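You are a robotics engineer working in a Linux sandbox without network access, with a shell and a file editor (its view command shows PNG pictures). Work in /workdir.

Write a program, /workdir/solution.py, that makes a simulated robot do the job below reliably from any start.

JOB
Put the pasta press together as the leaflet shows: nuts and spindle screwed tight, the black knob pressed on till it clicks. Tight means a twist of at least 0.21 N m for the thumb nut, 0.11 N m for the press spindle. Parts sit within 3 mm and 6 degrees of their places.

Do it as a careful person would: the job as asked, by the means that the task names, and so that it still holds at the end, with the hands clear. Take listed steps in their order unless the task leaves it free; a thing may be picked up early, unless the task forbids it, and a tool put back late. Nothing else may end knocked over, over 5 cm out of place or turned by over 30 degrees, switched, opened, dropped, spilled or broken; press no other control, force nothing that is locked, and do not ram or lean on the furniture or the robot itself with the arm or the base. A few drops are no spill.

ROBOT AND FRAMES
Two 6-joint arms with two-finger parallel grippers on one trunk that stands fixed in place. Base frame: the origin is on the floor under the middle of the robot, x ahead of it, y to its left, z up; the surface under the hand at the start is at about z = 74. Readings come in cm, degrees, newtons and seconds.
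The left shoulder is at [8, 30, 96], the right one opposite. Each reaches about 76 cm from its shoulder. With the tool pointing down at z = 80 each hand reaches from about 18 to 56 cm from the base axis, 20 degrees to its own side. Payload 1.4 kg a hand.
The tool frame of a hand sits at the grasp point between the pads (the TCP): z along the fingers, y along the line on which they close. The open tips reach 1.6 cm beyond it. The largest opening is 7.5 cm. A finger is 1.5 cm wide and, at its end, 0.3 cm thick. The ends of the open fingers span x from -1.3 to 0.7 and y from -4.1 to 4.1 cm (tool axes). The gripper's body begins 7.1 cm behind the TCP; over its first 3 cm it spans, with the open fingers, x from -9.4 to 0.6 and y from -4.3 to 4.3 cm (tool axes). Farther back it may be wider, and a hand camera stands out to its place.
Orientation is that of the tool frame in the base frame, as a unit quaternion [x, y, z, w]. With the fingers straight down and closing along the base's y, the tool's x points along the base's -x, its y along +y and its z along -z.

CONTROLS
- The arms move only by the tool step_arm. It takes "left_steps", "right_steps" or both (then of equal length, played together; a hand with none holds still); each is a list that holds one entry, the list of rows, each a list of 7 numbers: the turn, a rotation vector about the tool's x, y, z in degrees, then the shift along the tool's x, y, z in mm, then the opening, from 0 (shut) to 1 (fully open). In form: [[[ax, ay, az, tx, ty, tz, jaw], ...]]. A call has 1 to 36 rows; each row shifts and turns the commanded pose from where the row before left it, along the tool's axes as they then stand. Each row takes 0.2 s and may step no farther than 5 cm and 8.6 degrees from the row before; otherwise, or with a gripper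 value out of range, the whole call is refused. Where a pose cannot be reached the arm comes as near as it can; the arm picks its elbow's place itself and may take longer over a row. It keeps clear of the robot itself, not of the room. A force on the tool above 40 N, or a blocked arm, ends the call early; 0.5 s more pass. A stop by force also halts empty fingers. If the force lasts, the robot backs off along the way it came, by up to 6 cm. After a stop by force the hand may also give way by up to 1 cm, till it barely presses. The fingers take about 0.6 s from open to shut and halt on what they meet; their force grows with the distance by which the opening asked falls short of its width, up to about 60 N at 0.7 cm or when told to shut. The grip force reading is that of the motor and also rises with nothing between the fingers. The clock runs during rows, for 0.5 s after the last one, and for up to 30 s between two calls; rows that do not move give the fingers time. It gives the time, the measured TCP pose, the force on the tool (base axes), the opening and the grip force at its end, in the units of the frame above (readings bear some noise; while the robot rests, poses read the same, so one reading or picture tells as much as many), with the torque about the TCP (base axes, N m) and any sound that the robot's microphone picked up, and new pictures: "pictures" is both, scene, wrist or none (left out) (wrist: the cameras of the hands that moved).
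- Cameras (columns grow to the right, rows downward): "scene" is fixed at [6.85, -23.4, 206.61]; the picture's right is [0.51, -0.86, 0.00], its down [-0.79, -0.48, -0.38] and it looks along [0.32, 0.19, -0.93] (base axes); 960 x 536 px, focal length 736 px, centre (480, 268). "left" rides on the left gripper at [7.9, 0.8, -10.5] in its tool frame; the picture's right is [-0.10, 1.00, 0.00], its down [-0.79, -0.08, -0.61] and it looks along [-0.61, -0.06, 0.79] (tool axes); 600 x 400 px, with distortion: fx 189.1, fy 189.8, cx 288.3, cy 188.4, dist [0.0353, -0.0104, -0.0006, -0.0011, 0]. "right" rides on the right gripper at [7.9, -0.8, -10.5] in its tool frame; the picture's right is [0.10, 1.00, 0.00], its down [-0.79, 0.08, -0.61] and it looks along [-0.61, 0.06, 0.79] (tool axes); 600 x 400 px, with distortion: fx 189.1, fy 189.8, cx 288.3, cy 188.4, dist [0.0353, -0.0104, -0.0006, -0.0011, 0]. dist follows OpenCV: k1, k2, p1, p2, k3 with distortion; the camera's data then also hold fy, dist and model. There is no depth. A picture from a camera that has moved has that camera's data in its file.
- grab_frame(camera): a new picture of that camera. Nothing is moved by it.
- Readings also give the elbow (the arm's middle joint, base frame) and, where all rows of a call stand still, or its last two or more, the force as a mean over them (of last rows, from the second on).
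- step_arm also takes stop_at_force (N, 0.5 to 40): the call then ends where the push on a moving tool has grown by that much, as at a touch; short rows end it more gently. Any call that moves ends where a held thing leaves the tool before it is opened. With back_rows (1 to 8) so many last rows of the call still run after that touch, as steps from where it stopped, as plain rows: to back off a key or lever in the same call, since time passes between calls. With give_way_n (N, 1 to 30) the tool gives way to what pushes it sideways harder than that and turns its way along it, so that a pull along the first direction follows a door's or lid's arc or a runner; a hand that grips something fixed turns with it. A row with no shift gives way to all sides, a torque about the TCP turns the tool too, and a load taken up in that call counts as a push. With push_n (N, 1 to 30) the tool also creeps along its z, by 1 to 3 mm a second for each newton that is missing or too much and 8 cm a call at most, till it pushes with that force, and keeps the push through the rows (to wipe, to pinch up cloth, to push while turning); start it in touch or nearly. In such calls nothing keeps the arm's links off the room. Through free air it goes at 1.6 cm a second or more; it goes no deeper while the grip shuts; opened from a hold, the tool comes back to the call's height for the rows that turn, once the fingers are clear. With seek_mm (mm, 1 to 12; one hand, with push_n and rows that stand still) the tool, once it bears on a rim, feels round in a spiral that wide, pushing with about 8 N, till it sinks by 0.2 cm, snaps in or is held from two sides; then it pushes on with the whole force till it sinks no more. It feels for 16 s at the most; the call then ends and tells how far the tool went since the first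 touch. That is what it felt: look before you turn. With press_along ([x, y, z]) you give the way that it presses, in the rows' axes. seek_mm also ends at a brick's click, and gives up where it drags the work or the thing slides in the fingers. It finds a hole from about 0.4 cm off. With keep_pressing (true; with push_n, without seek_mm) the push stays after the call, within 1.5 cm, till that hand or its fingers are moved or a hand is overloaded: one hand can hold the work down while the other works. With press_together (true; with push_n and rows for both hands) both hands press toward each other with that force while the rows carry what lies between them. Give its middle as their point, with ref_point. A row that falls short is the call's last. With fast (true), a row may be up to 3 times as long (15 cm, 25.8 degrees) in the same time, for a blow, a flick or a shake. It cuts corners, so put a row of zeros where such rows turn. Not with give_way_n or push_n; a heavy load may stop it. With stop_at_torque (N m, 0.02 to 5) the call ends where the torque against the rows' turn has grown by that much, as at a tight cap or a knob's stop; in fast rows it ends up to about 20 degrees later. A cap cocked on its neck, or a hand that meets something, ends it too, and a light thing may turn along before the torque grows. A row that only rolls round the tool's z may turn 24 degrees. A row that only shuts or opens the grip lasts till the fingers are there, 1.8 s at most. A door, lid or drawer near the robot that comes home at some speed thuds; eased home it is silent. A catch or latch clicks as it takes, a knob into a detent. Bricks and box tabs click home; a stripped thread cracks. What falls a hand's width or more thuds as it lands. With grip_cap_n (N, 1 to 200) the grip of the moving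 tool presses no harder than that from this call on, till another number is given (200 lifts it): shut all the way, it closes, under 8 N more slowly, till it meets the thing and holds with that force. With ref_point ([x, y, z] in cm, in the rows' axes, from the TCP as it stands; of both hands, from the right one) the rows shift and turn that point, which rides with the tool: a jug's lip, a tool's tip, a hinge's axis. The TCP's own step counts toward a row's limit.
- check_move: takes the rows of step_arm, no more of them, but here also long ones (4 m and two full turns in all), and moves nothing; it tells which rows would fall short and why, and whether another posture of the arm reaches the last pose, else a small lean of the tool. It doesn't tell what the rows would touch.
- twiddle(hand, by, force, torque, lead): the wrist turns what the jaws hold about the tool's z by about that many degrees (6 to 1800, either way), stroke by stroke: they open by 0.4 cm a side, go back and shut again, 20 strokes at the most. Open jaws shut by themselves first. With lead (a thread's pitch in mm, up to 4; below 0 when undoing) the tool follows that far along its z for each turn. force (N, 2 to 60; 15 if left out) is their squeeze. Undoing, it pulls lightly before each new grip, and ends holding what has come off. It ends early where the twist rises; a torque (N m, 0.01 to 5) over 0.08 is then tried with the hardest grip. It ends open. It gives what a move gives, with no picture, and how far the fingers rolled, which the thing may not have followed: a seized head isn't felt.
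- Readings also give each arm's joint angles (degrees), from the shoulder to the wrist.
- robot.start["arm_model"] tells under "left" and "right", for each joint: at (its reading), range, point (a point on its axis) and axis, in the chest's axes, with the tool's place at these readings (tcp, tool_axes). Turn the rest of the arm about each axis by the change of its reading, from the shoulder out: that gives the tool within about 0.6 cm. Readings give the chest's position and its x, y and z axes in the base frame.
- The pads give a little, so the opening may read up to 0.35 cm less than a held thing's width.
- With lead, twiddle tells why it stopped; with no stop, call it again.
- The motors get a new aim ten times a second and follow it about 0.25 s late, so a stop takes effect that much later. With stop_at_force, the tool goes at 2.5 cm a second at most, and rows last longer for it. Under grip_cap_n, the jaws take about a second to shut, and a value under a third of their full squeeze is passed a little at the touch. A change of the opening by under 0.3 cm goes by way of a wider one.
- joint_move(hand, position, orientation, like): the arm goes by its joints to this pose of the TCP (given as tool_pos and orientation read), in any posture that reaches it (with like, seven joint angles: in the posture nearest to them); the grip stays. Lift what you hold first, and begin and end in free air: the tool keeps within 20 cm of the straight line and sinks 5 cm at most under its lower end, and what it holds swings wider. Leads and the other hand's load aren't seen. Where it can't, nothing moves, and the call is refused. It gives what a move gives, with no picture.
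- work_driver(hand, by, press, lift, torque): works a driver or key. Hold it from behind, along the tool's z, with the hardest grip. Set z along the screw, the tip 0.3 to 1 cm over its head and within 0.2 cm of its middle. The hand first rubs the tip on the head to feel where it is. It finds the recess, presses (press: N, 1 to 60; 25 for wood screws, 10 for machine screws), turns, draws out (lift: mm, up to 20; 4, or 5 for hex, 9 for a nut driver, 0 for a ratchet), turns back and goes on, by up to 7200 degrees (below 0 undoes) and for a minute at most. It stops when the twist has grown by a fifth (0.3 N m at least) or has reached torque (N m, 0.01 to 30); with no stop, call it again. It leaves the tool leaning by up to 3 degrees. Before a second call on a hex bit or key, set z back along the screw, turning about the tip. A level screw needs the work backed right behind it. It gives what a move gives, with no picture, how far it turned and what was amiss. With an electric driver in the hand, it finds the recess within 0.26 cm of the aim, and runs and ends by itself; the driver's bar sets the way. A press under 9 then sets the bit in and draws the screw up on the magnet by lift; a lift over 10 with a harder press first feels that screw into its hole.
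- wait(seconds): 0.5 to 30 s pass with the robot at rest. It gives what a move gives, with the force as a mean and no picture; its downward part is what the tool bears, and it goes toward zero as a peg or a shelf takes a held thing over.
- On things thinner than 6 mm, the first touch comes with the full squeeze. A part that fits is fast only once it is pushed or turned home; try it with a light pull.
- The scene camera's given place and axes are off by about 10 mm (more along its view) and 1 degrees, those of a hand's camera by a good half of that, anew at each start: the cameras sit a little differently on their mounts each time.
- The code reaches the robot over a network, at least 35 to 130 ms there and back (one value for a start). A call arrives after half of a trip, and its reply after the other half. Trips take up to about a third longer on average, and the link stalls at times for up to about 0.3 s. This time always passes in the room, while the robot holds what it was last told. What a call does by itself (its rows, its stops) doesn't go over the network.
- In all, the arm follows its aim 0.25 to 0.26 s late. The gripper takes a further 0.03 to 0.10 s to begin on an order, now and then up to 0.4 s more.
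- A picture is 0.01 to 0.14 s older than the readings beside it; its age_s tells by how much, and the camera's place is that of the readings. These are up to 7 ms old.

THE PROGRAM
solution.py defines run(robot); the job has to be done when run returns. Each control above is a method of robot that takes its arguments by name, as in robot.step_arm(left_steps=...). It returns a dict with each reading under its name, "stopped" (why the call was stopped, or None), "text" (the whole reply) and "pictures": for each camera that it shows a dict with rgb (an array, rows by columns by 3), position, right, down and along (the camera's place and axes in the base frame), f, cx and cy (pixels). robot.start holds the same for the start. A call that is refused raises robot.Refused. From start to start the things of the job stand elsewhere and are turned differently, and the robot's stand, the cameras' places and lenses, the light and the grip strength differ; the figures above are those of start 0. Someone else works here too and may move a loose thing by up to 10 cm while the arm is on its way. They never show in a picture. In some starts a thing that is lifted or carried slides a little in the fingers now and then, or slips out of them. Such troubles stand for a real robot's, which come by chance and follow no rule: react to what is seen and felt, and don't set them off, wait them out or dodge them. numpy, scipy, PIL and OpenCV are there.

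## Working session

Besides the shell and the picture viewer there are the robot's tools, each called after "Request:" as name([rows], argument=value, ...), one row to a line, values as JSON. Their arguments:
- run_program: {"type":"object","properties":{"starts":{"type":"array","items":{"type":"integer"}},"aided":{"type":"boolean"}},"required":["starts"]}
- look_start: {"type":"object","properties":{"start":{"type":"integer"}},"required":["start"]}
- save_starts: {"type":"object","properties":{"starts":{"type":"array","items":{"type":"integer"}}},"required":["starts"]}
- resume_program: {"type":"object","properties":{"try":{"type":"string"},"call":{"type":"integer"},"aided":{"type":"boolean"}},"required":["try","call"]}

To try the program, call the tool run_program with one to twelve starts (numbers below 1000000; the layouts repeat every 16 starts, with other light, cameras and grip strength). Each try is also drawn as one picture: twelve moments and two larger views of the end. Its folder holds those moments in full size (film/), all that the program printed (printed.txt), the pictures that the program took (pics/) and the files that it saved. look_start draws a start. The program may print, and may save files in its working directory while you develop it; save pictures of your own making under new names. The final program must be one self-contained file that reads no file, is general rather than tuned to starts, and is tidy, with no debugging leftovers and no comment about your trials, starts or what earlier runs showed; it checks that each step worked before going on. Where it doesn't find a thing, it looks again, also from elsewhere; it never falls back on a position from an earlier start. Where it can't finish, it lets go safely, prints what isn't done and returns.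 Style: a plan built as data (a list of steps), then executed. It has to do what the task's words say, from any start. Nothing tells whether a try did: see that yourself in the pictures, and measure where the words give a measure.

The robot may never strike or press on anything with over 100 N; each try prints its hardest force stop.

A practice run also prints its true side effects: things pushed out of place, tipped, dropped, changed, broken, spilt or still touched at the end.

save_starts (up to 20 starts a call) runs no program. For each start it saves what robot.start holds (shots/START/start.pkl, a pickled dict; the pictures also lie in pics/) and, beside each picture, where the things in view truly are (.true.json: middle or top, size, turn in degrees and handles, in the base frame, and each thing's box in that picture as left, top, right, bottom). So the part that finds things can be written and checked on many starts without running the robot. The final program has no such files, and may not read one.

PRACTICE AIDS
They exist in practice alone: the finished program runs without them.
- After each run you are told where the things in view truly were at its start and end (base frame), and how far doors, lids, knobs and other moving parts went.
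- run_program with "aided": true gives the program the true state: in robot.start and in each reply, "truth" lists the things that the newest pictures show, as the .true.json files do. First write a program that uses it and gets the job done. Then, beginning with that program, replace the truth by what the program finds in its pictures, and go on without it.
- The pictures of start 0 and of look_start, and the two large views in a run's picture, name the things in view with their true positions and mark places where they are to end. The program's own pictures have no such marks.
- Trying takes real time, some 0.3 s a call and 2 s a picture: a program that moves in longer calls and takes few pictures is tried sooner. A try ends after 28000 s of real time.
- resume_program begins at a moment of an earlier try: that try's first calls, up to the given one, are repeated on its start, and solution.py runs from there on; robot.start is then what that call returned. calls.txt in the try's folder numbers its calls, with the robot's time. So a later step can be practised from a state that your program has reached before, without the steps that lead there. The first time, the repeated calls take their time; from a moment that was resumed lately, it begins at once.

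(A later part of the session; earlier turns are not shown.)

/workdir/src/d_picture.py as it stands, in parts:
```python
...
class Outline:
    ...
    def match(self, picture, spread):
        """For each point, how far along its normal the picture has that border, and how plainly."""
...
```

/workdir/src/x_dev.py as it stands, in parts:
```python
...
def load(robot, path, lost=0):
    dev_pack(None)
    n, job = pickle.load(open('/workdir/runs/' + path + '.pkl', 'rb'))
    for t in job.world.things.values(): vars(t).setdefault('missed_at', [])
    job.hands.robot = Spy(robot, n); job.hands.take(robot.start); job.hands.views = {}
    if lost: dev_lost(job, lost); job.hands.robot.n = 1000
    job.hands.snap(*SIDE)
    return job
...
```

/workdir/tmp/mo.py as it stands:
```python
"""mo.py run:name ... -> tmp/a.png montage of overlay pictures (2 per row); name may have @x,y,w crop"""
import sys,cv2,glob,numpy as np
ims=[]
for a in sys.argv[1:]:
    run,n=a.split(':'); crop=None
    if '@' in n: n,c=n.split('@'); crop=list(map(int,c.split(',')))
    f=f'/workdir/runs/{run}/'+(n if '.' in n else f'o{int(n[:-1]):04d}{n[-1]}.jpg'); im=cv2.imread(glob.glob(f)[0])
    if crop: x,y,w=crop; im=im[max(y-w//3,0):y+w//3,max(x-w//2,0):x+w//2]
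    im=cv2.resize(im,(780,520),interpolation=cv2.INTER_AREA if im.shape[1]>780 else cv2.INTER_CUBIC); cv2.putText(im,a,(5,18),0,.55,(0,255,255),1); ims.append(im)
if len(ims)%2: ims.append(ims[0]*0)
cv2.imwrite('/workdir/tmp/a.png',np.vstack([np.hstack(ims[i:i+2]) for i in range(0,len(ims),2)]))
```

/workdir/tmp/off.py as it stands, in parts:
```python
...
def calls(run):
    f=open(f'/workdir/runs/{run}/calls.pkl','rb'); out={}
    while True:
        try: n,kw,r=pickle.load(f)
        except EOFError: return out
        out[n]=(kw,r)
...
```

View /workdir/runs/043_start94/film.png

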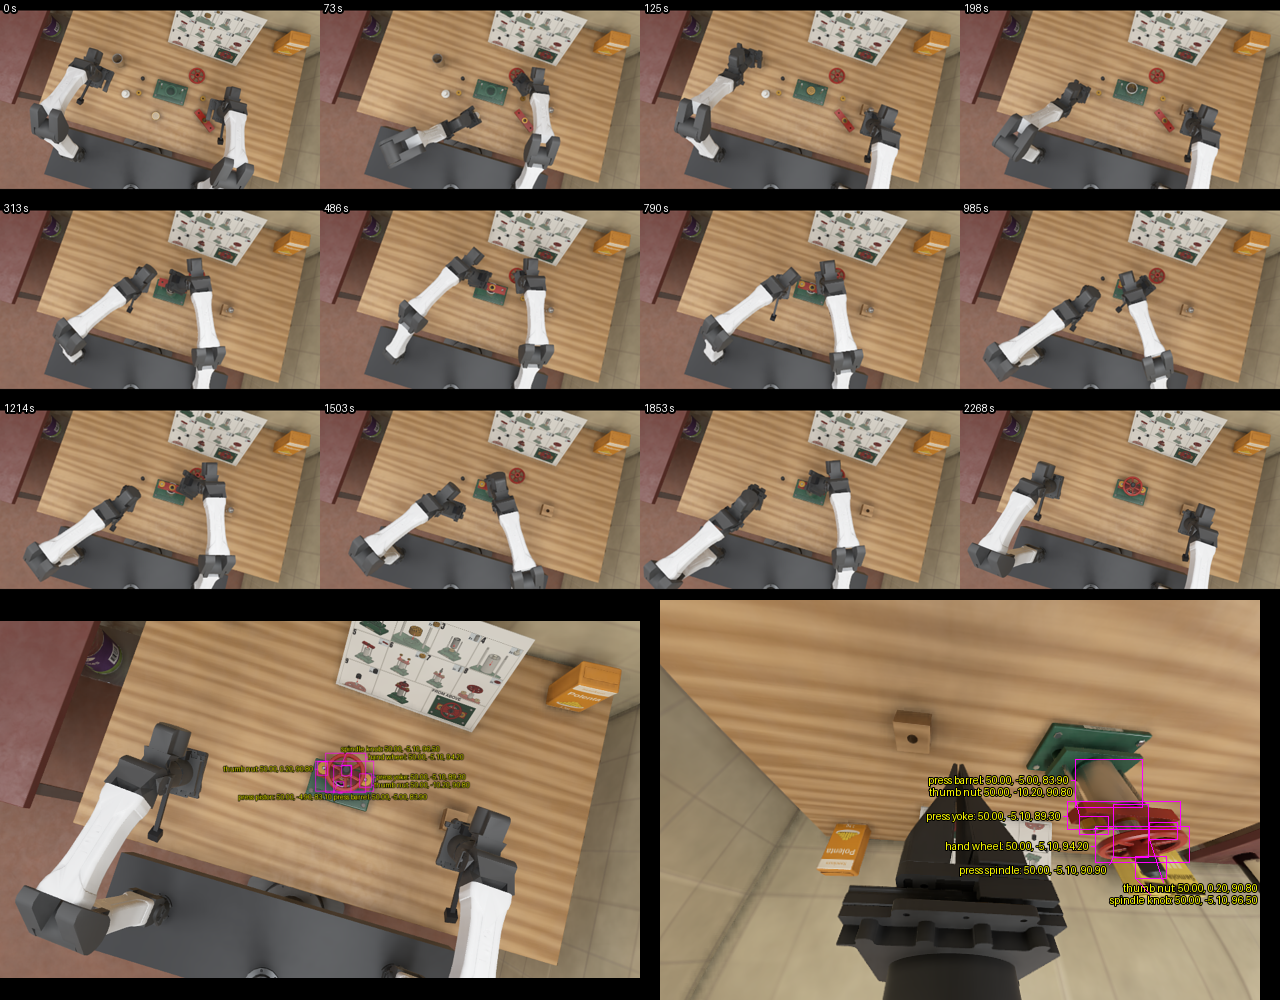

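```bash
cd /workdir && awk '$2>1200 && $2<1760' runs/043_start94/calls.txt | awk '{printf "%s:%s ", $1,$2}'; echo; ls runs/043_start94/pics | grep png | tr '\n' ' ' | cut -c1-4000
```

```text
487:1201.2 488:1202.0 489:1204.6 490:1208.2 491:1210.5 492:1214.2 493:1215.4 494:1216.2 495:1219.1 496:1219.9 497:1221.9 498:1223.1 499:1230.1 500:1231.1 501:1232.1 502:1233.0 503:1234.2 504:1235.8 505:1236.6 506:1238.6 507:1242.5 508:1244.0 509:1248.0 510:1249.8 511:1250.6 512:1252.7 513:1253.5 514:1256.0 515:1256.9 516:1258.3 517:1260.6 518:1261.3 519:1266.6 520:1271.3 521:1272.4 522:1273.2 523:1281.3 524:1284.9 525:1288.5 526:1289.4 527:1295.5 528:1298.9 529:1306.8 530:1310.0 531:1310.8 532:1317.0 533:1320.0 534:1320.8 535:1325.7 536:1328.7 537:1331.8 538:1332.6 539:1336.5 540:1337.3 541:1342.9 542:1343.7 543:1346.9 544:1349.5 545:1350.3 546:1354.2 547:1356.5 548:1357.3 549:1361.0 550:1363.4 551:1364.2 552:1368.7 553:1372.7 554:1378.8 555:1380.0 556:1380.9 557:1381.9 558:1382.7 559:1387.6 560:1390.2 561:1393.1 562:1393.9 563:1399.3 564:1402.3 565:1405.2 566:1406.0 567:1410.4 568:1411.2 569:1417.5 570:1418.3 571:1422.6 572:1424.8 573:1425.7 574:1429.5 575:1431.9 576:1432.7 577:1436.9 578:1439.3 579:1440.1 580:1446.7 581:1450.7 582:1452.9 583:1454.1 584:1454.9 585:1455.9 586:1456.7 587:1461.0 588:1463.6 589:1464.4 590:1471.3 591:1473.9 592:1476.3 593:1477.1 594:1483.5 595:1486.7 596:1489.3 597:1490.2 598:1495.0 599:1495.8 600:1502.5 601:1503.3 602:1508.2 603:1511.1 604:1511.9 605:1518.7 606:1519.9 607:1521.3 608:1522.1 609:1540.1 610:1544.9 611:1549.1 612:1549.9 613:1561.3 614:1583.2 615:1584.0 616:1603.3 617:1604.9 618:1606.4 619:1607.2 620:1609.7 621:1611.5 622:1612.3 623:1614.7 624:1616.3 625:1617.1 626:1642.9 627:1652.5 628:1653.3 629:1658.6 630:1664.6 631:1665.6 632:1666.4 633:1668.7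 634:1669.5 635:1671.9 636:1672.7 637:1676.8 638:1677.6 639:1681.6 640:1682.8 641:1685.0 642:1685.8 643:1692.0 644:1698.3 645:1699.5 646:1700.4 647:1706.0 648:1710.0 649:1714.6 650:1715.4 651:1721.9 652:1722.8 653:1726.9 654:1728.5 655:1729.3 656:1735.9 657:1736.7 658:1742.0 659:1745.9 660:1746.8 661:1751.4 662:1753.9 663:1754.7 664:1758.4 665:1759.6 
000_left.png 000_right.png 000_scene.png 003_left.png 003_right.png 007_left.png 007_right.png 011_left.png 011_right.png 016_left.png 019_left.png 021_left.png 024_left.png 030_left.png 035_left.png 035_right.png 041_left.png 041_right.png 044_left.png 044_right.png 047_left.png 047_right.png 051_left.png 051_right.png 056_left.png 056_right.png 064_left.png 066_left.png 069_left.png 072_left.png 078_left.png 078_right.png 083_left.png 083_right.png 085_left.png 085_right.png 088_left.png 088_right.png 093_left.png 093_right.png 099_left.png 102_left.png 104_left.png 106_left.png 110_left.png 115_left.png 115_right.png 117_left.png 117_right.png 122_left.png 122_right.png 125_left.png 125_right.png 128_left.png 128_right.png 130_left.png 130_right.png 138_left.png 138_right.png 143_right.png 145_right.png 147_right.png 149_right.png 154_right.png 159_left.png 159_right.png 163_left.png 163_right.png 168_left.png 168_right.png 170_left.png 170_right.png 172_left.png 172_right.png 177_left.png 177_right.png 183_left.png 185_left.png 187_left.png 189_left.png 192_left.png 197_left.png 197_right.png 200_left.png 200_right.png 205_left.png 205_right.png 207_left.png 207_right.png 209_left.png 209_right.png 213_left.png 213_right.png 219_left.png 219_right.png 221_left.png 221_right.png 229_left.png 229_right.png 249_left.png 249_right.png 270_left.png 270_right.png 290_left.png 290_right.png 311_left.png 311_right.png 332_left.png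 332_right.png 348_left.png 348_right.png 355_right.png 357_right.png 359_right.png 361_right.png 364_right.png 368_left.png 368_right.png 372_left.png 372_right.png 375_left.png 375_right.png 377_left.png 377_right.png 379_left.png 379_right.png 383_left.png 383_right.png 388_left.png 388_right.png 390_left.png 390_right.png 398_left.png 398_right.png 418_left.png 418_right.png 437_left.png 437_right.png 457_left.png 457_right.png 478_left.png 478_right.png 499_left.png 499_right.png 523_left.png 523_right.png 530_left.png 530_right.png 532_left.png 532_right.png 544_left.png 544_right.png 551_left.png 551_right.png 553_left.png 553_right.png 562_left.png 562_right.png 568_right.png 570_right.png 572_right.png 575_right.png 579_left.png 579_right.png 584_left.png 584_right.png 589_left.png 589_right.png 592_left.png 592_right.png 596_left.png 596_right.png 598_left.png 598_right.png 600_left.png 600_right.png 604_left.png 604_right.png 607_left.png 607_right.png 610_left.png 610_right.png 617_left.png 617_right.png 621_left.png 621_right.png 625_left.png 625_right.png 627_left.png 627_right.png 629_left.png 629_right.png 633_left.png 633_right.png 636_left.png 636_right.png 639_left.png 639_right.png 646_left.png 646_right.png 649_left.png 649_right.png 653_left.png 653_right.png 657_left.png 657_right.png 659_left.png 659_right.png 662_left.png 662_right.png 665_left.png 665_right.png 669_left.png 669_right.png 673_left.png 673_right.png 674_left.png 674_right.png 677_left.png 677_right.png 681_left.png 681_right.png 684_left.png 684_right.png 687_left.png 687_right.png 690_right.png 694_left.png 697_left.png 699_left.png 701_left.png 705_left.png 709_left.png 709_right.png 713_left.png 713_right.png 715_left.png 715_right.png 718_left.png 718_right.png 720_left.png 720_right.png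 723_left.png 723_right.png 726_left.png 726_right.png 731_left.png 731_right.png 736_left.png 736_right.png 738_left.png 738_right.png 746_left.png 746_right.png 766_left.png 766_right.png 785_left.png 785_right.png 804_left.png 804_right.png 824_left.png 824_right.png 843_left.png 843_right.png 866_left.png 866_right.png 872_right.png 874_right.png 876_right.png 878_right.png 882_right.png 886_left.png 886_right.png 888_left.png 888_right.png 891_left.png 891_right.png 893_left.png 893_right.png 901_left.png 901_right.png 916_left.png 916_right.png 921_left.png 923_left.png 925_left.png 928_left.png 932_left.png 932_right.png 936_left.png 936_right.png 940_left.png 940_right.png 942_left.png 942_right.png 949_left.png 949_righ
```

```bash
cd /workdir && python tmp/mo.py 043_start94:pics/584_left.png 043_start94:pics/584_right.png 043_start94:pics/592_left.png 043_start94:pics/592_right.png 043_start94:pics/600_left.png 043_start94:pics/600_right.png
```

```text
(no output)
```

View /workdir/tmp/a.png

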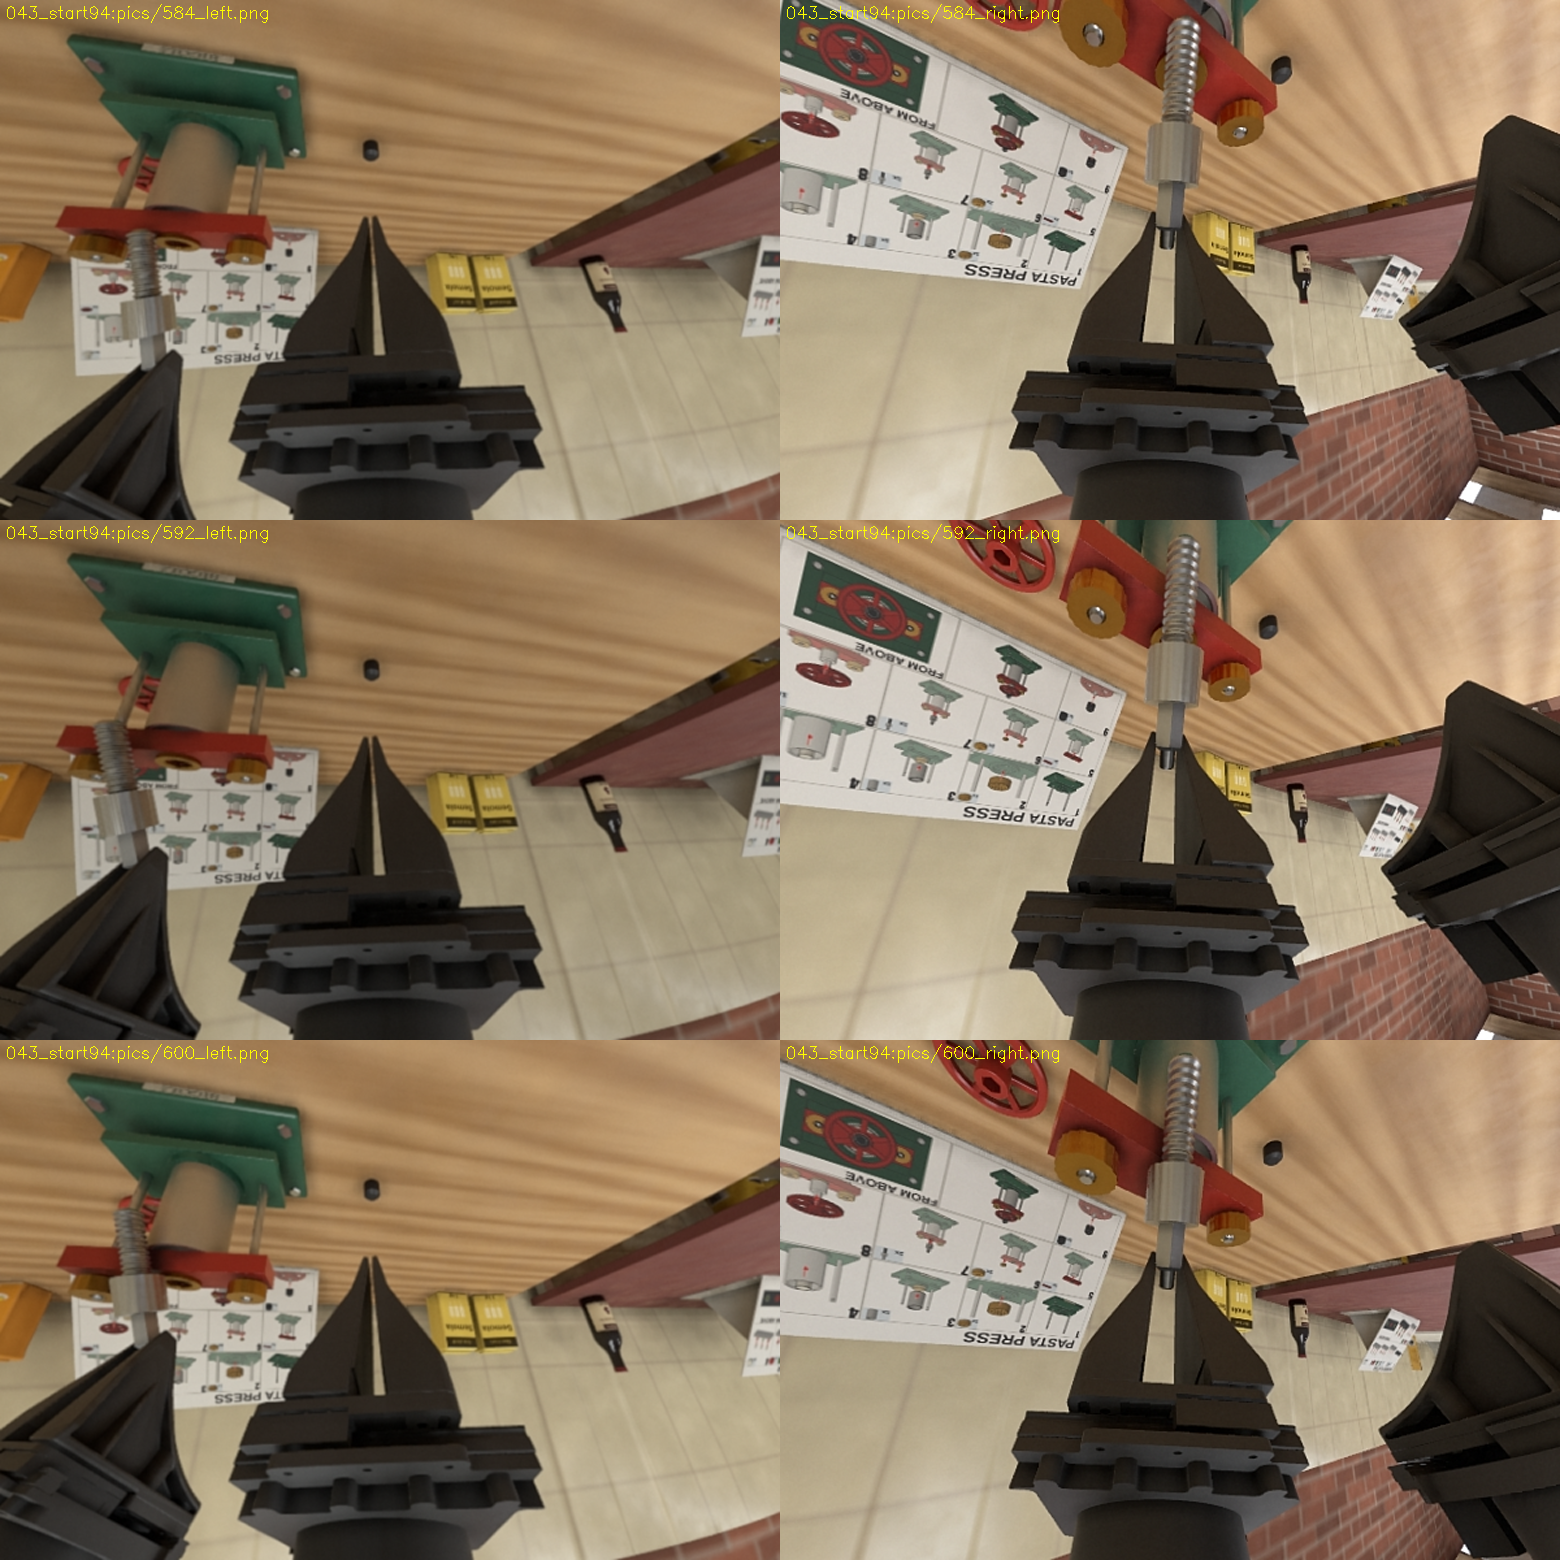

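```bash
cd /workdir && python - <<'E'
import cv2,numpy as np
names=['575_right','579_right','579_left','610_left','629_left','639_left','662_left','669_left','673_left','677_left','690_right','699_left']
ims=[]
for n in names:
    im=cv2.imread(f'runs/043_start94/pics/{n}.png'); im=cv2.resize(im,(510,340)); cv2.putText(im,n,(5,18),0,.55,(0,255,255),1); ims.append(im)
cv2.imwrite('tmp/a.png',np.vstack([np.hstack(ims[i:i+3]) for i in range(0,12,3)]))
E
```

```text
(no output)
```

View /workdir/tmp/a.png

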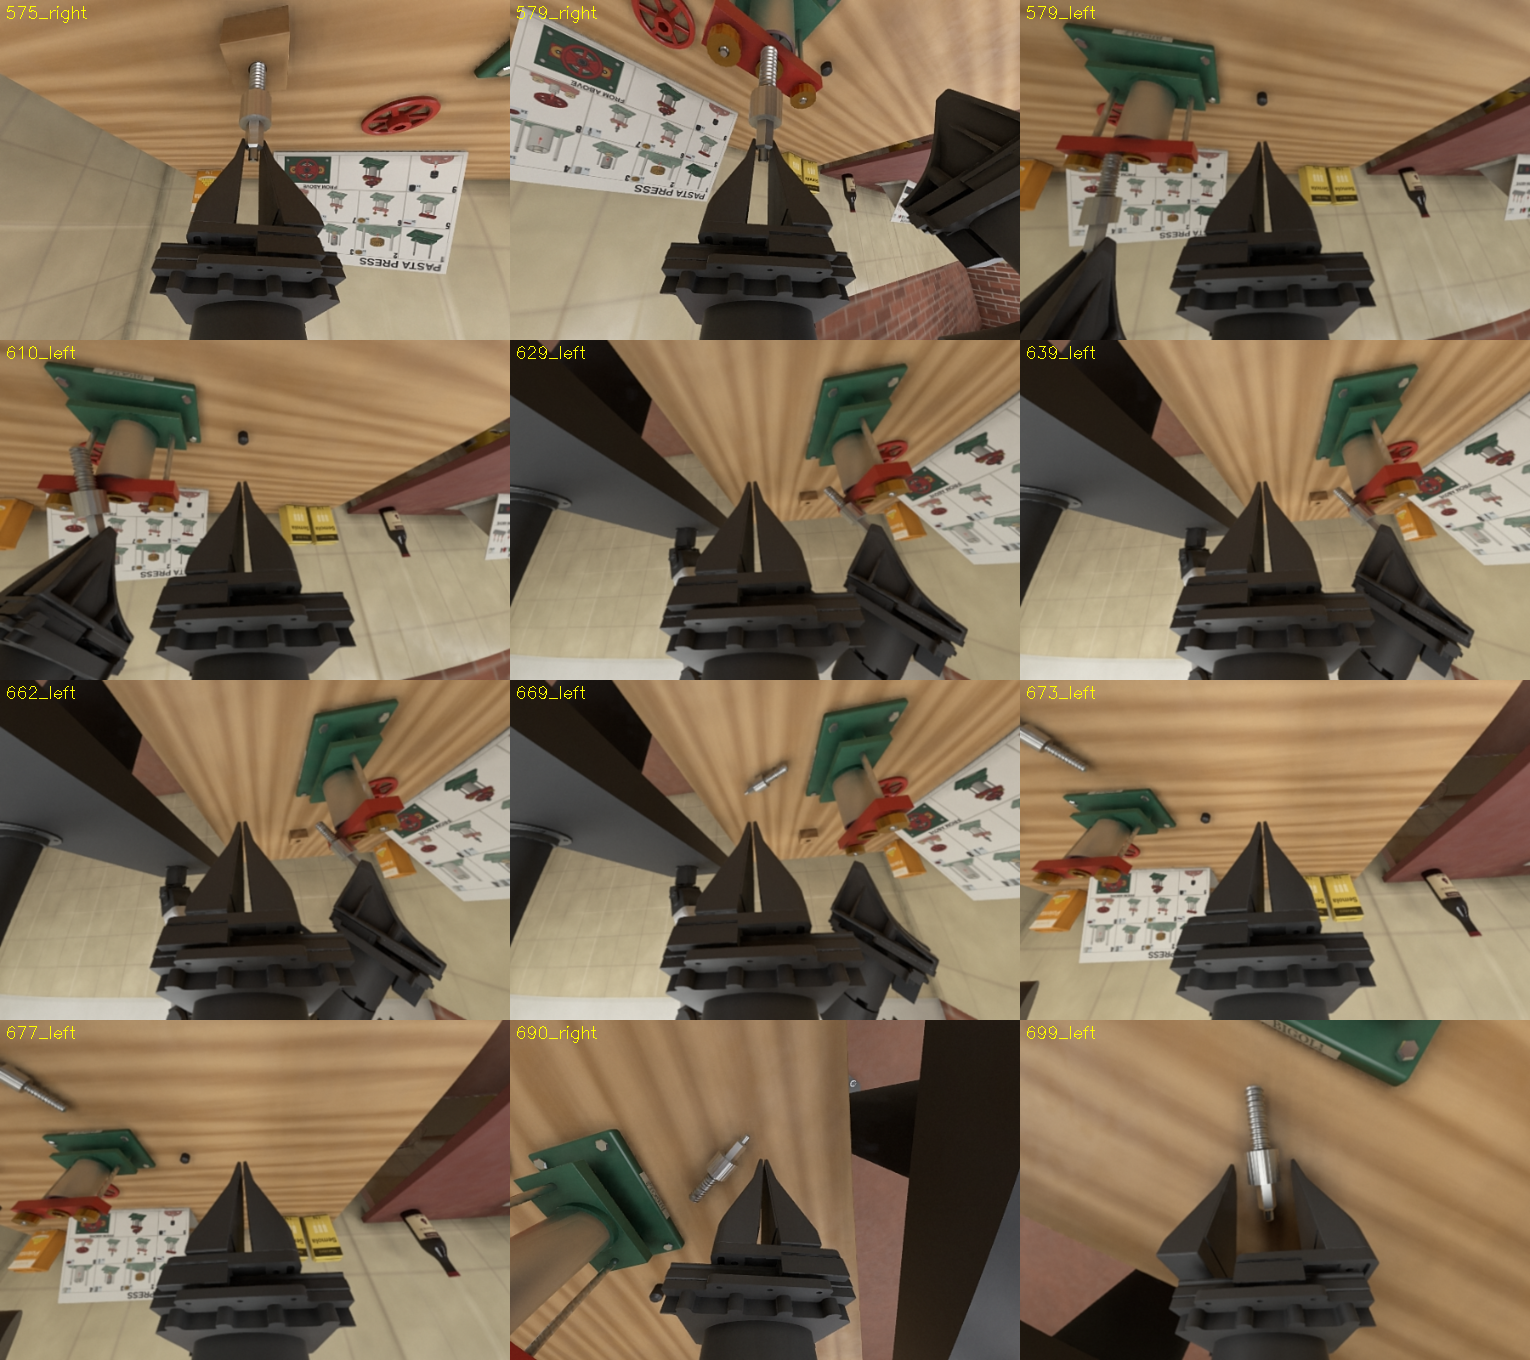

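```bash
cd /workdir && cat src/x_dev.py src/x_run.py; cat tmp/lg.sh; ls runs | tail -70 | tr '\n' ' '; grep -n -A22 "set the spindle" runs/033_start64/printed.txt | cut -c1-220 | head -60
```

```text
import pickle, time
np.set_printoptions(precision=2, suppress=True, linewidth=220)
CALLS = open('calls.pkl', 'wb')
KEEP = False
LOG = open('log.txt', 'w')
def note(*a):
    print(*[round(float(x), 2) if isinstance(x, float) else x for x in a], file=LOG, flush=True)
def overlay(w, v, name, k=2, extra=()):
    b, l = w.scene(v.arm); pic = v.picture
    o = Outline(pic, v.arm.camera.pose, b, range(len(l))); off, q = o.match(pic, np.full(len(o.body), 1.0))
    im = cv2.resize(np.clip(pic.rgb, 0, 255).astype(np.uint8)[..., ::-1], None, fx=k, fy=k, interpolation=cv2.INTER_CUBIC).copy()
    for i, p in enumerate(o.pixel):
        c = (0, 255, 0) if (q[i] > 0.1 and abs(off[i]) < 1) else (255, 255, 0) if q[i] > 0.1 else (255, 0, 255)
        cv2.circle(im, tuple(int(x) for x in ((p + .5) * k - .5) * 16), 8, c, -1, cv2.LINE_AA, 4)
    cv2.imwrite(name + '.jpg', im[::-1, ::-1], [cv2.IMWRITE_JPEG_QUALITY, 92])
TRUE = {'die': 'pasta die', 'barrel': 'press barrel', 'piston': 'press piston', 'yoke': 'press yoke', 'wheel': 'hand wheel', 'nut': 'thumb nut', 'spindle': 'press spindle', 'knob': 'spindle knob'}
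class Spy:
    def __init__(self, robot, n=0):
        self.r, self.n, self.start, self.Refused = robot, n, robot.start, robot.Refused
    def __getattr__(self, name):
        def call(**kw):
            self.n += 1
            r = getattr(self.r, name)(**kw)
            pickle.dump((self.n, kw, {k: v for k, v in r.items() if k != 'pictures'}), CALLS); CALLS.flush()
            extra = [l for l in r['text'].split('\n') if not l.startswith(('time_s', 'left_', 'right_', 'chest', 'left joints', 'right joints', 'stops so far'))]
            opts = {k: v for k, v in kw.items() if not k.endswith('_steps') and k not in ('pictures', 'press_along')}
            if (extra and 'pictures' not in kw) or r['stopped'] or 'heard' in r['text']:
                h = 'left' if 'left_steps' in kw else 'right'
                note(f'  #{self.n}', opts, '|'.join(extra)[:400], 'F', r[h + '_contact_force'], 'M', r[h + '_ft_torque'], 'op', r[h + '_opening'])
            return r
        return call
def dev_look(job, views):
    n = job.hands.robot.n; th = job.world.things.get(getattr(job, 'part', None))
    for v in views: overlay(job.world, v, f'o{n:04d}{v.arm.hand[0]}')
    if KEEP: dev_pack(None);pickle.dump((job.world,{v.arm.hand:job.hands.reply['pictures'][v.arm.hand] for v in views},job.hands.reply.get('truth')),open(f'v{n:04d}.pkl','wb'))
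    if th is None: return
    P = th.pose
    T = [(np.r_[np.subtract(t['centre'][:2], (50, -5 * round(job.world.trunk.pose[1, 3] / 5 + 50 * job.world.trunk.pose[1, 0] / 5))), t['foot_top_z'][0] - 74], t['tilt'], t['yaw']) for t in job.hands.reply.get('truth', []) if t['name'] == TRUE[th.kind]]
    t = min(T, key=lambda t: np.linalg.norm(t[0] - P[:3, 3])) if T else ()
    note(f'  #{n} look', th.kind, P[:3, 3], np.degrees(P[:2, 2]).round(1), round(azimuth(P[:3, 0])) if th.kind in TURN_PERIOD else '', *['%d/%d' % v.support.get(th, (0, 0)) for v in views], 'base', *['%d/%d' % v.support[job.world.things['base']] for v in views], 'true', *t)
def save(job, name):
    r, v = job.hands.robot, job.hands.views
    job.hands.robot = None; job.hands.views = None
    pickle.dump((r.n, dev_pack(job)), open(name + '.pkl', 'wb')); job.hands.robot = r; job.hands.views = v
    note('SAVED', name, 'call', r.n, 't', job.hands.reply['time_s'])
def dev_pack(job):
    import sys, types
    m = sys.modules.setdefault(Eyes.__module__, types.ModuleType(Eyes.__module__))
    for k, c in list(globals().items()):
        if isinstance(c, type): setattr(m, k, c)
    return job
def load(robot, path, lost=0):
    dev_pack(None)
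    n, job = pickle.load(open('/workdir/runs/' + path + '.pkl', 'rb'))
    for t in job.world.things.values(): vars(t).setdefault('missed_at', [])
    job.hands.robot = Spy(robot, n); job.hands.take(robot.start); job.hands.views = {}
    if lost: dev_lost(job, lost); job.hands.robot.n = 1000
    job.hands.snap(*SIDE)
    return job
def dev_key(task, by):
    tw = task.twist_felt()
    note('  play', by, tw, heading_of(task.arm.tool.pose), [(t['name'], t['yaw']) for t in task.hands.reply.get('truth', []) if t['name'] in ('hand wheel', 'press spindle')])
def dev_run(eyes, first=0, last=99, topple={}, skip=()):
    for index, step in list(enumerate(PLAN))[first:last]:
        if index in skip: continue
        if index in topple:
            with suppress(Trouble): dev_topple(eyes, index, topple[index], int(100 * eyes.hands.reply['time_s']))
        task = step.task(eyes, step); note('==', index, step.words)
        eyes.part = step.part
        ok = accomplish(task, step.words)
        save(eyes, f's{index + 1}' if ok else 'failed')
        if not ok:
            for retreat in (task.abandon, StandClear(eyes, step).do):
                with suppress(Trouble):
                    retreat()
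            print('FAILED', step.words)
            if index not in (1, 3, 5, 7): return
            task.thing.mounted = True
    print('done')
def dev_lost(eyes, index, sync=True):
    t = eyes.world.things[PLAN[index].part]; t.put(t.pose, 0, 0); t.known, t.disturbed = False, True
    for h, arm in eyes.world.arms.items() if sync else (): eyes.hands.command[h] = arm.read; eyes.hands.jaw[h] = arm.opening
    return eyes
def dev_topple(eyes, index, choices, seed=0):
    task = PLAN[index].task(eyes, PLAN[index]); eyes.part = task.part; note('== topple', task.part); eyes.search(); task.pick()
    space = Space(eyes.world, task.arm, task.gape(), [task.thing], []); rng = np.random.default_rng(seed)
    tilt, spin = choices[rng.integers(len(choices))]
    spot = space.free_spot()
    for up in range(0, 16):
        for az in rng.uniform(-180, 180, 16):
            cost, place = space.easiest(shifted(resting(task.thing.kind, az, tilt, spin), spot + up * UP) @ task.holds(task.way.lean), 2)
            if cost < 4: break
        if cost < 4: break
    note('  topple at', tilt, spin, up, az, spot)
    if place is None: task.abandon(); return eyes
    eyes.hands.travel(task.hand, shifted(place, 3 * UP)); task.glide(place); eyes.hands.gripped[task.hand] = 0
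    eyes.hands.set_jaw(task.hand, task.gape()); dev_lost(eyes, index, False); task.glide(shifted(place, -5 * place[:3, 2] + 2 * UP))
    return eyes
def dev_drops(counts, near=0.5):
    global ATTEMPTS
    ATTEMPTS = 6
    carry = SetDown.carry
    def dropping(self):
        if counts.get(self.part, 0) <= 0 or self.over_its_place(): return carry(self)
        counts[self.part] -= 1; rng = np.random.default_rng(int(100 * self.hands.reply['time_s']))
        self.offset = np.zeros(3); goal = self.carrying_pose(self.spec.entry + 1.7 + rng.uniform(0, 3))
        goal = shifted(goal, (self.arm.tool.pose[:3, 3] - goal[:3, 3]) * [1, 1, 0] * rng.uniform(0.05, near) + np.r_[rng.normal(0, 1, 2), 0])
        self.hands.travel(self.hand, goal); note('DROP', self.part, self.thing.pose[:3, 3])
        self.hands.gripped[self.hand] = 0; self.hands.set_jaw(self.hand, self.arm.opening + 0.8)
        t = self.thing; t.put(t.pose, 0, 0); t.known = False
        self.hands.set_jaw(self.hand, 0.0); raise Trouble('dropped by the harness')
    SetDown.carry = dropping
def run(robot):
    rng = np.random.default_rng(int(1000 * sum(robot.start['left_tool_pos'])))
    odds = {'die': .7, 'barrel': .3, 'piston': .3, 'yoke': .9, 'left nut': .4, 'right nut': .4, 'spindle': .8, 'wheel': .9, 'knob': .8}
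    dev_drops({k: int(rng.uniform() < p) for k, p in odds.items()})
    dev_run(Eyes(Hands(Spy(robot), World(THINGS))), skip=[6, 8, 9, 10])
#!/bin/bash
d=/workdir/runs/$1; [ -d $d ] || d=$(ls -d /workdir/runs/$1* | head -1)
grep -v "^  lean\|settle\|stop_at_torque': 0.[0-9]*}  F" $d/log.txt | sed 's/ base [0-9/ ]*/ /;s/the torque grew.*measured one//;s/(array//;s/np.int64\|np.float64//g;s/  */ /g' | uniq | cut -c1-200
033_start74 033_start75 034_start66 034_start70 034_start73 034_start75 035_start66 036_start1 036_start10 036_start13 036_start14 036_start4 036_start7 037_start4 038_start10 039_start0 039_start11 039_start12 039_start15 039_start17 039_start2 039_start20 039_start3 039_start5 039_start6 039_start8 039_start9 040_start76 040_start77 040_start78 040_start79 040_start80 040_start81 040_start82 040_start83 040_start84 040_start85 040_start86 040_start87 041_start0 041_start1 041_start2 041_start3 041_start4 041_start5 041_start6 041_start7 042_start10 042_start11 042_start12 042_start13 042_start14 042_start15 042_start2 042_start3 042_start8 042_start9 043_start88 043_start89 043_start90 043_start91 043_start92 043_start93 043_start94 043_start95 043_start96 043_start97 043_start98 043_start99 b 
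```

```bash
cd /workdir && tmp/lg.sh 033_start64 | grep -A26 "set the spindle" ; python - <<'E'
import glob,re,collections,numpy as np
D=collections.defaultdict(list)
for f in sorted(glob.glob('runs/0[34]*/log.txt')):
    if f<'runs/033': continue
    L=open(f).read().split('\n'); last=None; first=True
    for l in L:
        m=re.match(r'\s+#(\d+) look (\w+) .*?\] \[.*?\]\s+(?:-?\d+ )?\s*(\d+)/(\d+) (\d+)/(\d+) base',l)
        if m: last=m
        if l.startswith('  enter') and last:
            g=list(map(int,last.groups()[2:])); D[last[2]].append((round((g[0]+g[2])/max(g[1]+g[3],18),2),round(g[0]/max(g[1],18),2),f[5:-8],last[1])); last=None
for k,v in D.items():
    v.sort(); print(k,len(v),'median',v[len(v)//2][:2],v[:6])
E
```

```text
die 76 median (0.8, 0.92) [(0.58, 0.97, '034_start75', '36'), (0.63, 0.79, '034_start75', '48'), (0.67, 0.76, '041_start7', '98'), (0.69, 0.64, '042_start13', '116'), (0.69, 0.69, '034_start73', '33'), (0.7, 0.7, '034_start75', '46')]
barrel 84 median (0.84, 0.82) [(0.73, 0.7, '042_start13', '154'), (0.73, 0.73, '042_start10', '209'), (0.74, 0.73, '042_start10', '207'), (0.77, 0.72, '034_start75', '81'), (0.77, 0.77, '042_start15', '175'), (0.77, 0.82, '041_start0', '130')]
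piston 62 median (0.72, 0.9) [(0.2, 0.17, '034_start70', '114'), (0.44, 0.22, '041_start7', '169'), (0.5, 0.17, '034_start75', '112'), (0.5, 0.17, '041_start6', '149'), (0.5, 0.28, '039_start15', '104'), (0.53, 0.28, '036_start4', '136')]
yoke 74 median (0.75, 0.7) [(0.31, 0.46, '042_start8', '336'), (0.35, 0.54, '042_start8', '345'), (0.42, 0.88, '042_start8', '397'), (0.58, 0.59, '039_start6', '214'), (0.61, 0.46, '042_start8', '363'), (0.62, 0.54, '041_start4', '252')]
nut 54 median (0.89, 0.92) [(0.66, 0.65, '042_start13', '348'), (0.67, 0.62, '042_start13', '342'), (0.68, 0.82, '035_start66', '1139'), (0.69, 0.67, '042_start10', '506'), (0.71, 0.68, '034_start75', '173'), (0.73, 0.71, '036_start13', '361')]
spindle 38 median (0.8, 0.82) [(0.5, 0.52, '039_start6', '326'), (0.52, 0.57, '039_start6', '324'), (0.59, 0.74, '039_start6', '398'), (0.62, 0.54, '042_start12', '328'), (0.62, 0.58, '042_start12', '330'), (0.62, 0.67, '039_start6', '400')]
wheel 30 median (0.83, 0.82) [(0.12, 0.12, '041_start4', '511'), (0.39, 0.43, '041_start4', '509'), (0.71, 0.7, '039_start20', '392'), (0.73, 0.63, '042_start11', '567'), (0.75, 0.71, '039_start20', '390'), (0.78, 0.75, '041_start0', '499')]
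knob 12 median (0.87, 0.94) [(0.76, 0.95, '042_start11', '657'), (0.8, 0.71, '042_start2', '773'), (0.81, 0.91, '034_start73', '765'), (0.81, 1.0, '042_start2', '779'), (0.83, 0.89, '042_start11', '651'), (0.87, 0.83, '034_start75', '754')]grep: /workdir/runs/033_start64/log.txt: No such file or directory
```

```bash
cd /workdir && python - <<'E'
# how much does the opening change while a part is held (jaw commanded shut, after the grip)?
import glob,pickle,collections,numpy as np
out=collections.defaultdict(list)
for f in sorted(glob.glob('runs/0[34]*/calls.pkl')):
    if f<'runs/033': continue
    C=[]
    with open(f,'rb') as h:
        try:
            while True: C.append(pickle.load(h))
        except Exception: pass
    for hand in ('left','right'):
        seq=[]
        for n,kw,r in C+[(0,{hand+'_steps':[[[0]*6+[1]]]},None)]:
            if hand+'_steps' not in kw: continue
            if kw[hand+'_steps'][0][-1][6]==0: seq.append((n,r[hand+'_opening'],'stop_at_torque' in kw))
            elif seq:
                if not any(s[2] for s in seq) and len(seq)>1:
                    o=np.array([s[1] for s in seq]); d=o[0]-o
                    if d.max()>0.2: print(f[5:-10],hand,seq[0][0],o[0],[float(x) for x in o[np.r_[True,np.abs(np.diff(o))>0.04]]])
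                    out[round(o[0])].append(d.max())
                seq=[]
print({k:len(v) for k,v in out.items()})
E
```

```text
034_start66 left 151 2.89 [2.89, 0.0]
035_start66 left 1072 2.66 [2.66, 0.0]
036_start13 left 198 2.69 [2.69, 0.0]
036_start13 left 294 2.87 [2.87, 0.0]
036_start4 left 60 5.54 [5.54, 0.0]
039_start12 right 181 2.74 [2.74, 1.26, 0.0]
039_start17 left 70 5.54 [5.54, 0.0]
039_start17 right 191 3.56 [3.56, 0.0]
041_start0 right 486 2.75 [2.75, 2.5]
041_start4 left 210 3.55 [3.55, 0.0]
041_start4 right 494 2.47 [2.47, 0.0]
041_start6 left 32 4.29 [4.29, 0.0]
042_start12 left 21 4.28 [4.28, 0.0]
042_start14 right 505 2.82 [2.82, 2.78, 2.5]
{4: 121, 5: 16, 2: 68, 3: 114, 6: 29, 0: 79, 1: 4}
```

```bash
cd /workdir && tmp/lg.sh 039_start12 | grep -A22 "set the spindle"; ls runs/039_start12 | grep -v "^o0" | tr '\n' ' '; cat tmp/rp.py | head -60; cat tmp/off.py
```

```text
== 11 set the spindle in the yoke
 grip 2.07 right 30 -9.99 29.53 True [-0.5 -0. -0.87] [-0.5 0. -0.87]
 #176 look spindle [ -1.51 -33.07 0.8 ] [-0. 0.] 82/87 true [ -1.5 -33. 0.8] 0 -90.0
 #178 look spindle [ -1.5 -33.07 0.8 ] [-0. 0.] 90/100 true [ -1.5 -33. 0.8] 0 -90.0
 #180 look spindle [ -1.49 -33.07 0.8 ] [-0. 0.] 102/110 true [ -1.5 -33. 0.8] 0 -90.0
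 pick error [-0.01 -0.14 0.11 0.13 -0.55 0.77]
 SLID 0.59 0.77
 #183 look spindle [ -2.23 -33.04 6.6 ] [11.3 0.7] 67/87 true [ -1.7 -33. 2. ] 1 -82.0
 #185 {} heard: thud|stopped in row 16 (right hand): the held thing left the tool; the commanded pose is now the measured one F [3.0, 0.9, 0.5] M [0.01, 0.0, -0.04] op 0.0
TROUBLE the spindle slipped out of the fingers
 #190 look spindle [-2.03 -2.27 21.87] [-1.8 0.7] 0/0 0/0 true [-30.1 -45. -0.3] 91 -109.0
 #193 look spindle [-2.03 -2.27 21.87] [-1.8 0.7] 0/0 0/0 true
 #196 look spindle [-2.03 -2.27 21.87] [-1.8 0.7] 0/0 0/0 true
 find spindle True [18.94 -1.83 1.4 ] [0.02 1. 0. ] (0.37, [0.36, 0.35], ((15), (20)))
TROUBLE the right hand has no place to look from
TROUBLE no hand has room to take the spindle
 #201 look spindle [19.04 -1.81 1.4 ] [ 0.1 57.3] 0/0 0/0 true [-30.1 -45. -0.3] 91 -109.0
 #204 look spindle [19.04 -1.81 1.4 ] [ 0.1 57.3] 0/0 0/0 true
 #207 look spindle [19.04 -1.81 1.4 ] [ 0.1 57.3] 0/0 0/0 true
 find spindle True [16.57 -2.51 1.4 ] [0.14 0.99 0. ] (0.38, [0.37, 0.37], ((21), (31)))
TROUBLE the right hand has no place to look from
TROUBLE no hand has room to take the spindle
 #212 look spindle [16.58 -2.52 1.4 ] [ 7.7 56.8] 0/0 0/0 true [-30.1 -45. -0.3] 91 -109.0
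calls.pkl calls.txt failed.pkl film film.png log.txt pics printed.txt s1.pkl s2.pkl s3.pkl s4.pkl s5.pkl solution.py """rp.py run sK part first last : replays the looks of a step"""
exec(open('/workdir/tmp/off.py').read())
run,sk,part,first,last=sys.argv[1:6]; first,last=int(first),int(last)
for a in sys.argv[6:]: exec(a)
C=calls(run); e=J(run+'/'+sk); w=e.world; th=w.things[part]; e.part=part
for t in w.things.values(): t.solids=SHAPES[t.kind]
class R: n=0
e.hands.robot=R; m.overlay=lambda *a:None
m.note=lambda *a:print(*[x for x in a if not isinstance(x,str) or x!='base'][:99])
for n in range(first,last+1):
    kw,r=C[n]; R.n=n; prev={h:w.arms[h].read for h in SIDE}; e.hands.take(r)
    for h in SIDE:
        if th.parent is None and r[h+'_grip_force']>20 and r[h+'_opening']>1: e.hands.hold(h,th); hand=h
        elif th.parent is w.arms[h].tool and r[h+'_grip_force']<5: th.put(th.pose,2,.15)
        elif th.parent is w.arms[h].tool and np.linalg.norm(prev[h][:3,3]-w.arms[h].read[:3,3])>6: th.loosen(3,.25)
    if 'pictures' in kw:
        hs=[k[:-6] for k in kw if k.endswith('_steps')]
        e.hands.snap=lambda *hs:[view_at(w,run,n,h,C) for h in hs]
        e.look(*hs)
import sys,os,pickle,types,time,subprocess
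os.chdir('/workdir/tmp')
m=types.ModuleType('<run_path>');sys.modules['<run_path>']=m
src=open('/workdir/solution.py').read()
exec(compile(src,'/workdir/solution.py','exec'),m.__dict__)
m.note=lambda *a:print(*a)
globals().update({k:v for k,v in m.__dict__.items() if not k.startswith('__')})
def J(path): return pickle.load(open('/workdir/runs/'+path+'.pkl','rb'))[1]
import json,glob
def calls(run):
    f=open(f'/workdir/runs/{run}/calls.pkl','rb'); out={}
    while True:
        try: n,kw,r=pickle.load(f)
        except EOFError: return out
        out[n]=(kw,r)
def view_at(w,run,n,hand,C=None):
    C=C or calls(run); ns=[k for k,(kw,r) in C.items() if 'pictures' in kw and hand+'_steps' in kw]
    files=sorted(glob.glob(f'/workdir/runs/{run}/pics/*_{hand}.png'),key=lambda f:int(os.path.basename(f).split('_')[0]))
    f=files[len(files)-len(ns)+ns.index(n)]; d=json.load(open(f[:-3]+'json')); d['rgb']=cv2.imread(f)[...,::-1]; r=C[n][1]
    for h,arm in w.arms.items():
        arm.follow(frame(Rotation.from_quat(r[h+'_orientation']).as_matrix(),r[h+'_tool_pos']),np.delete(r[h+'_joint angles'],2),r[h+'_opening'])
    return View(w.arms[hand],d)
```

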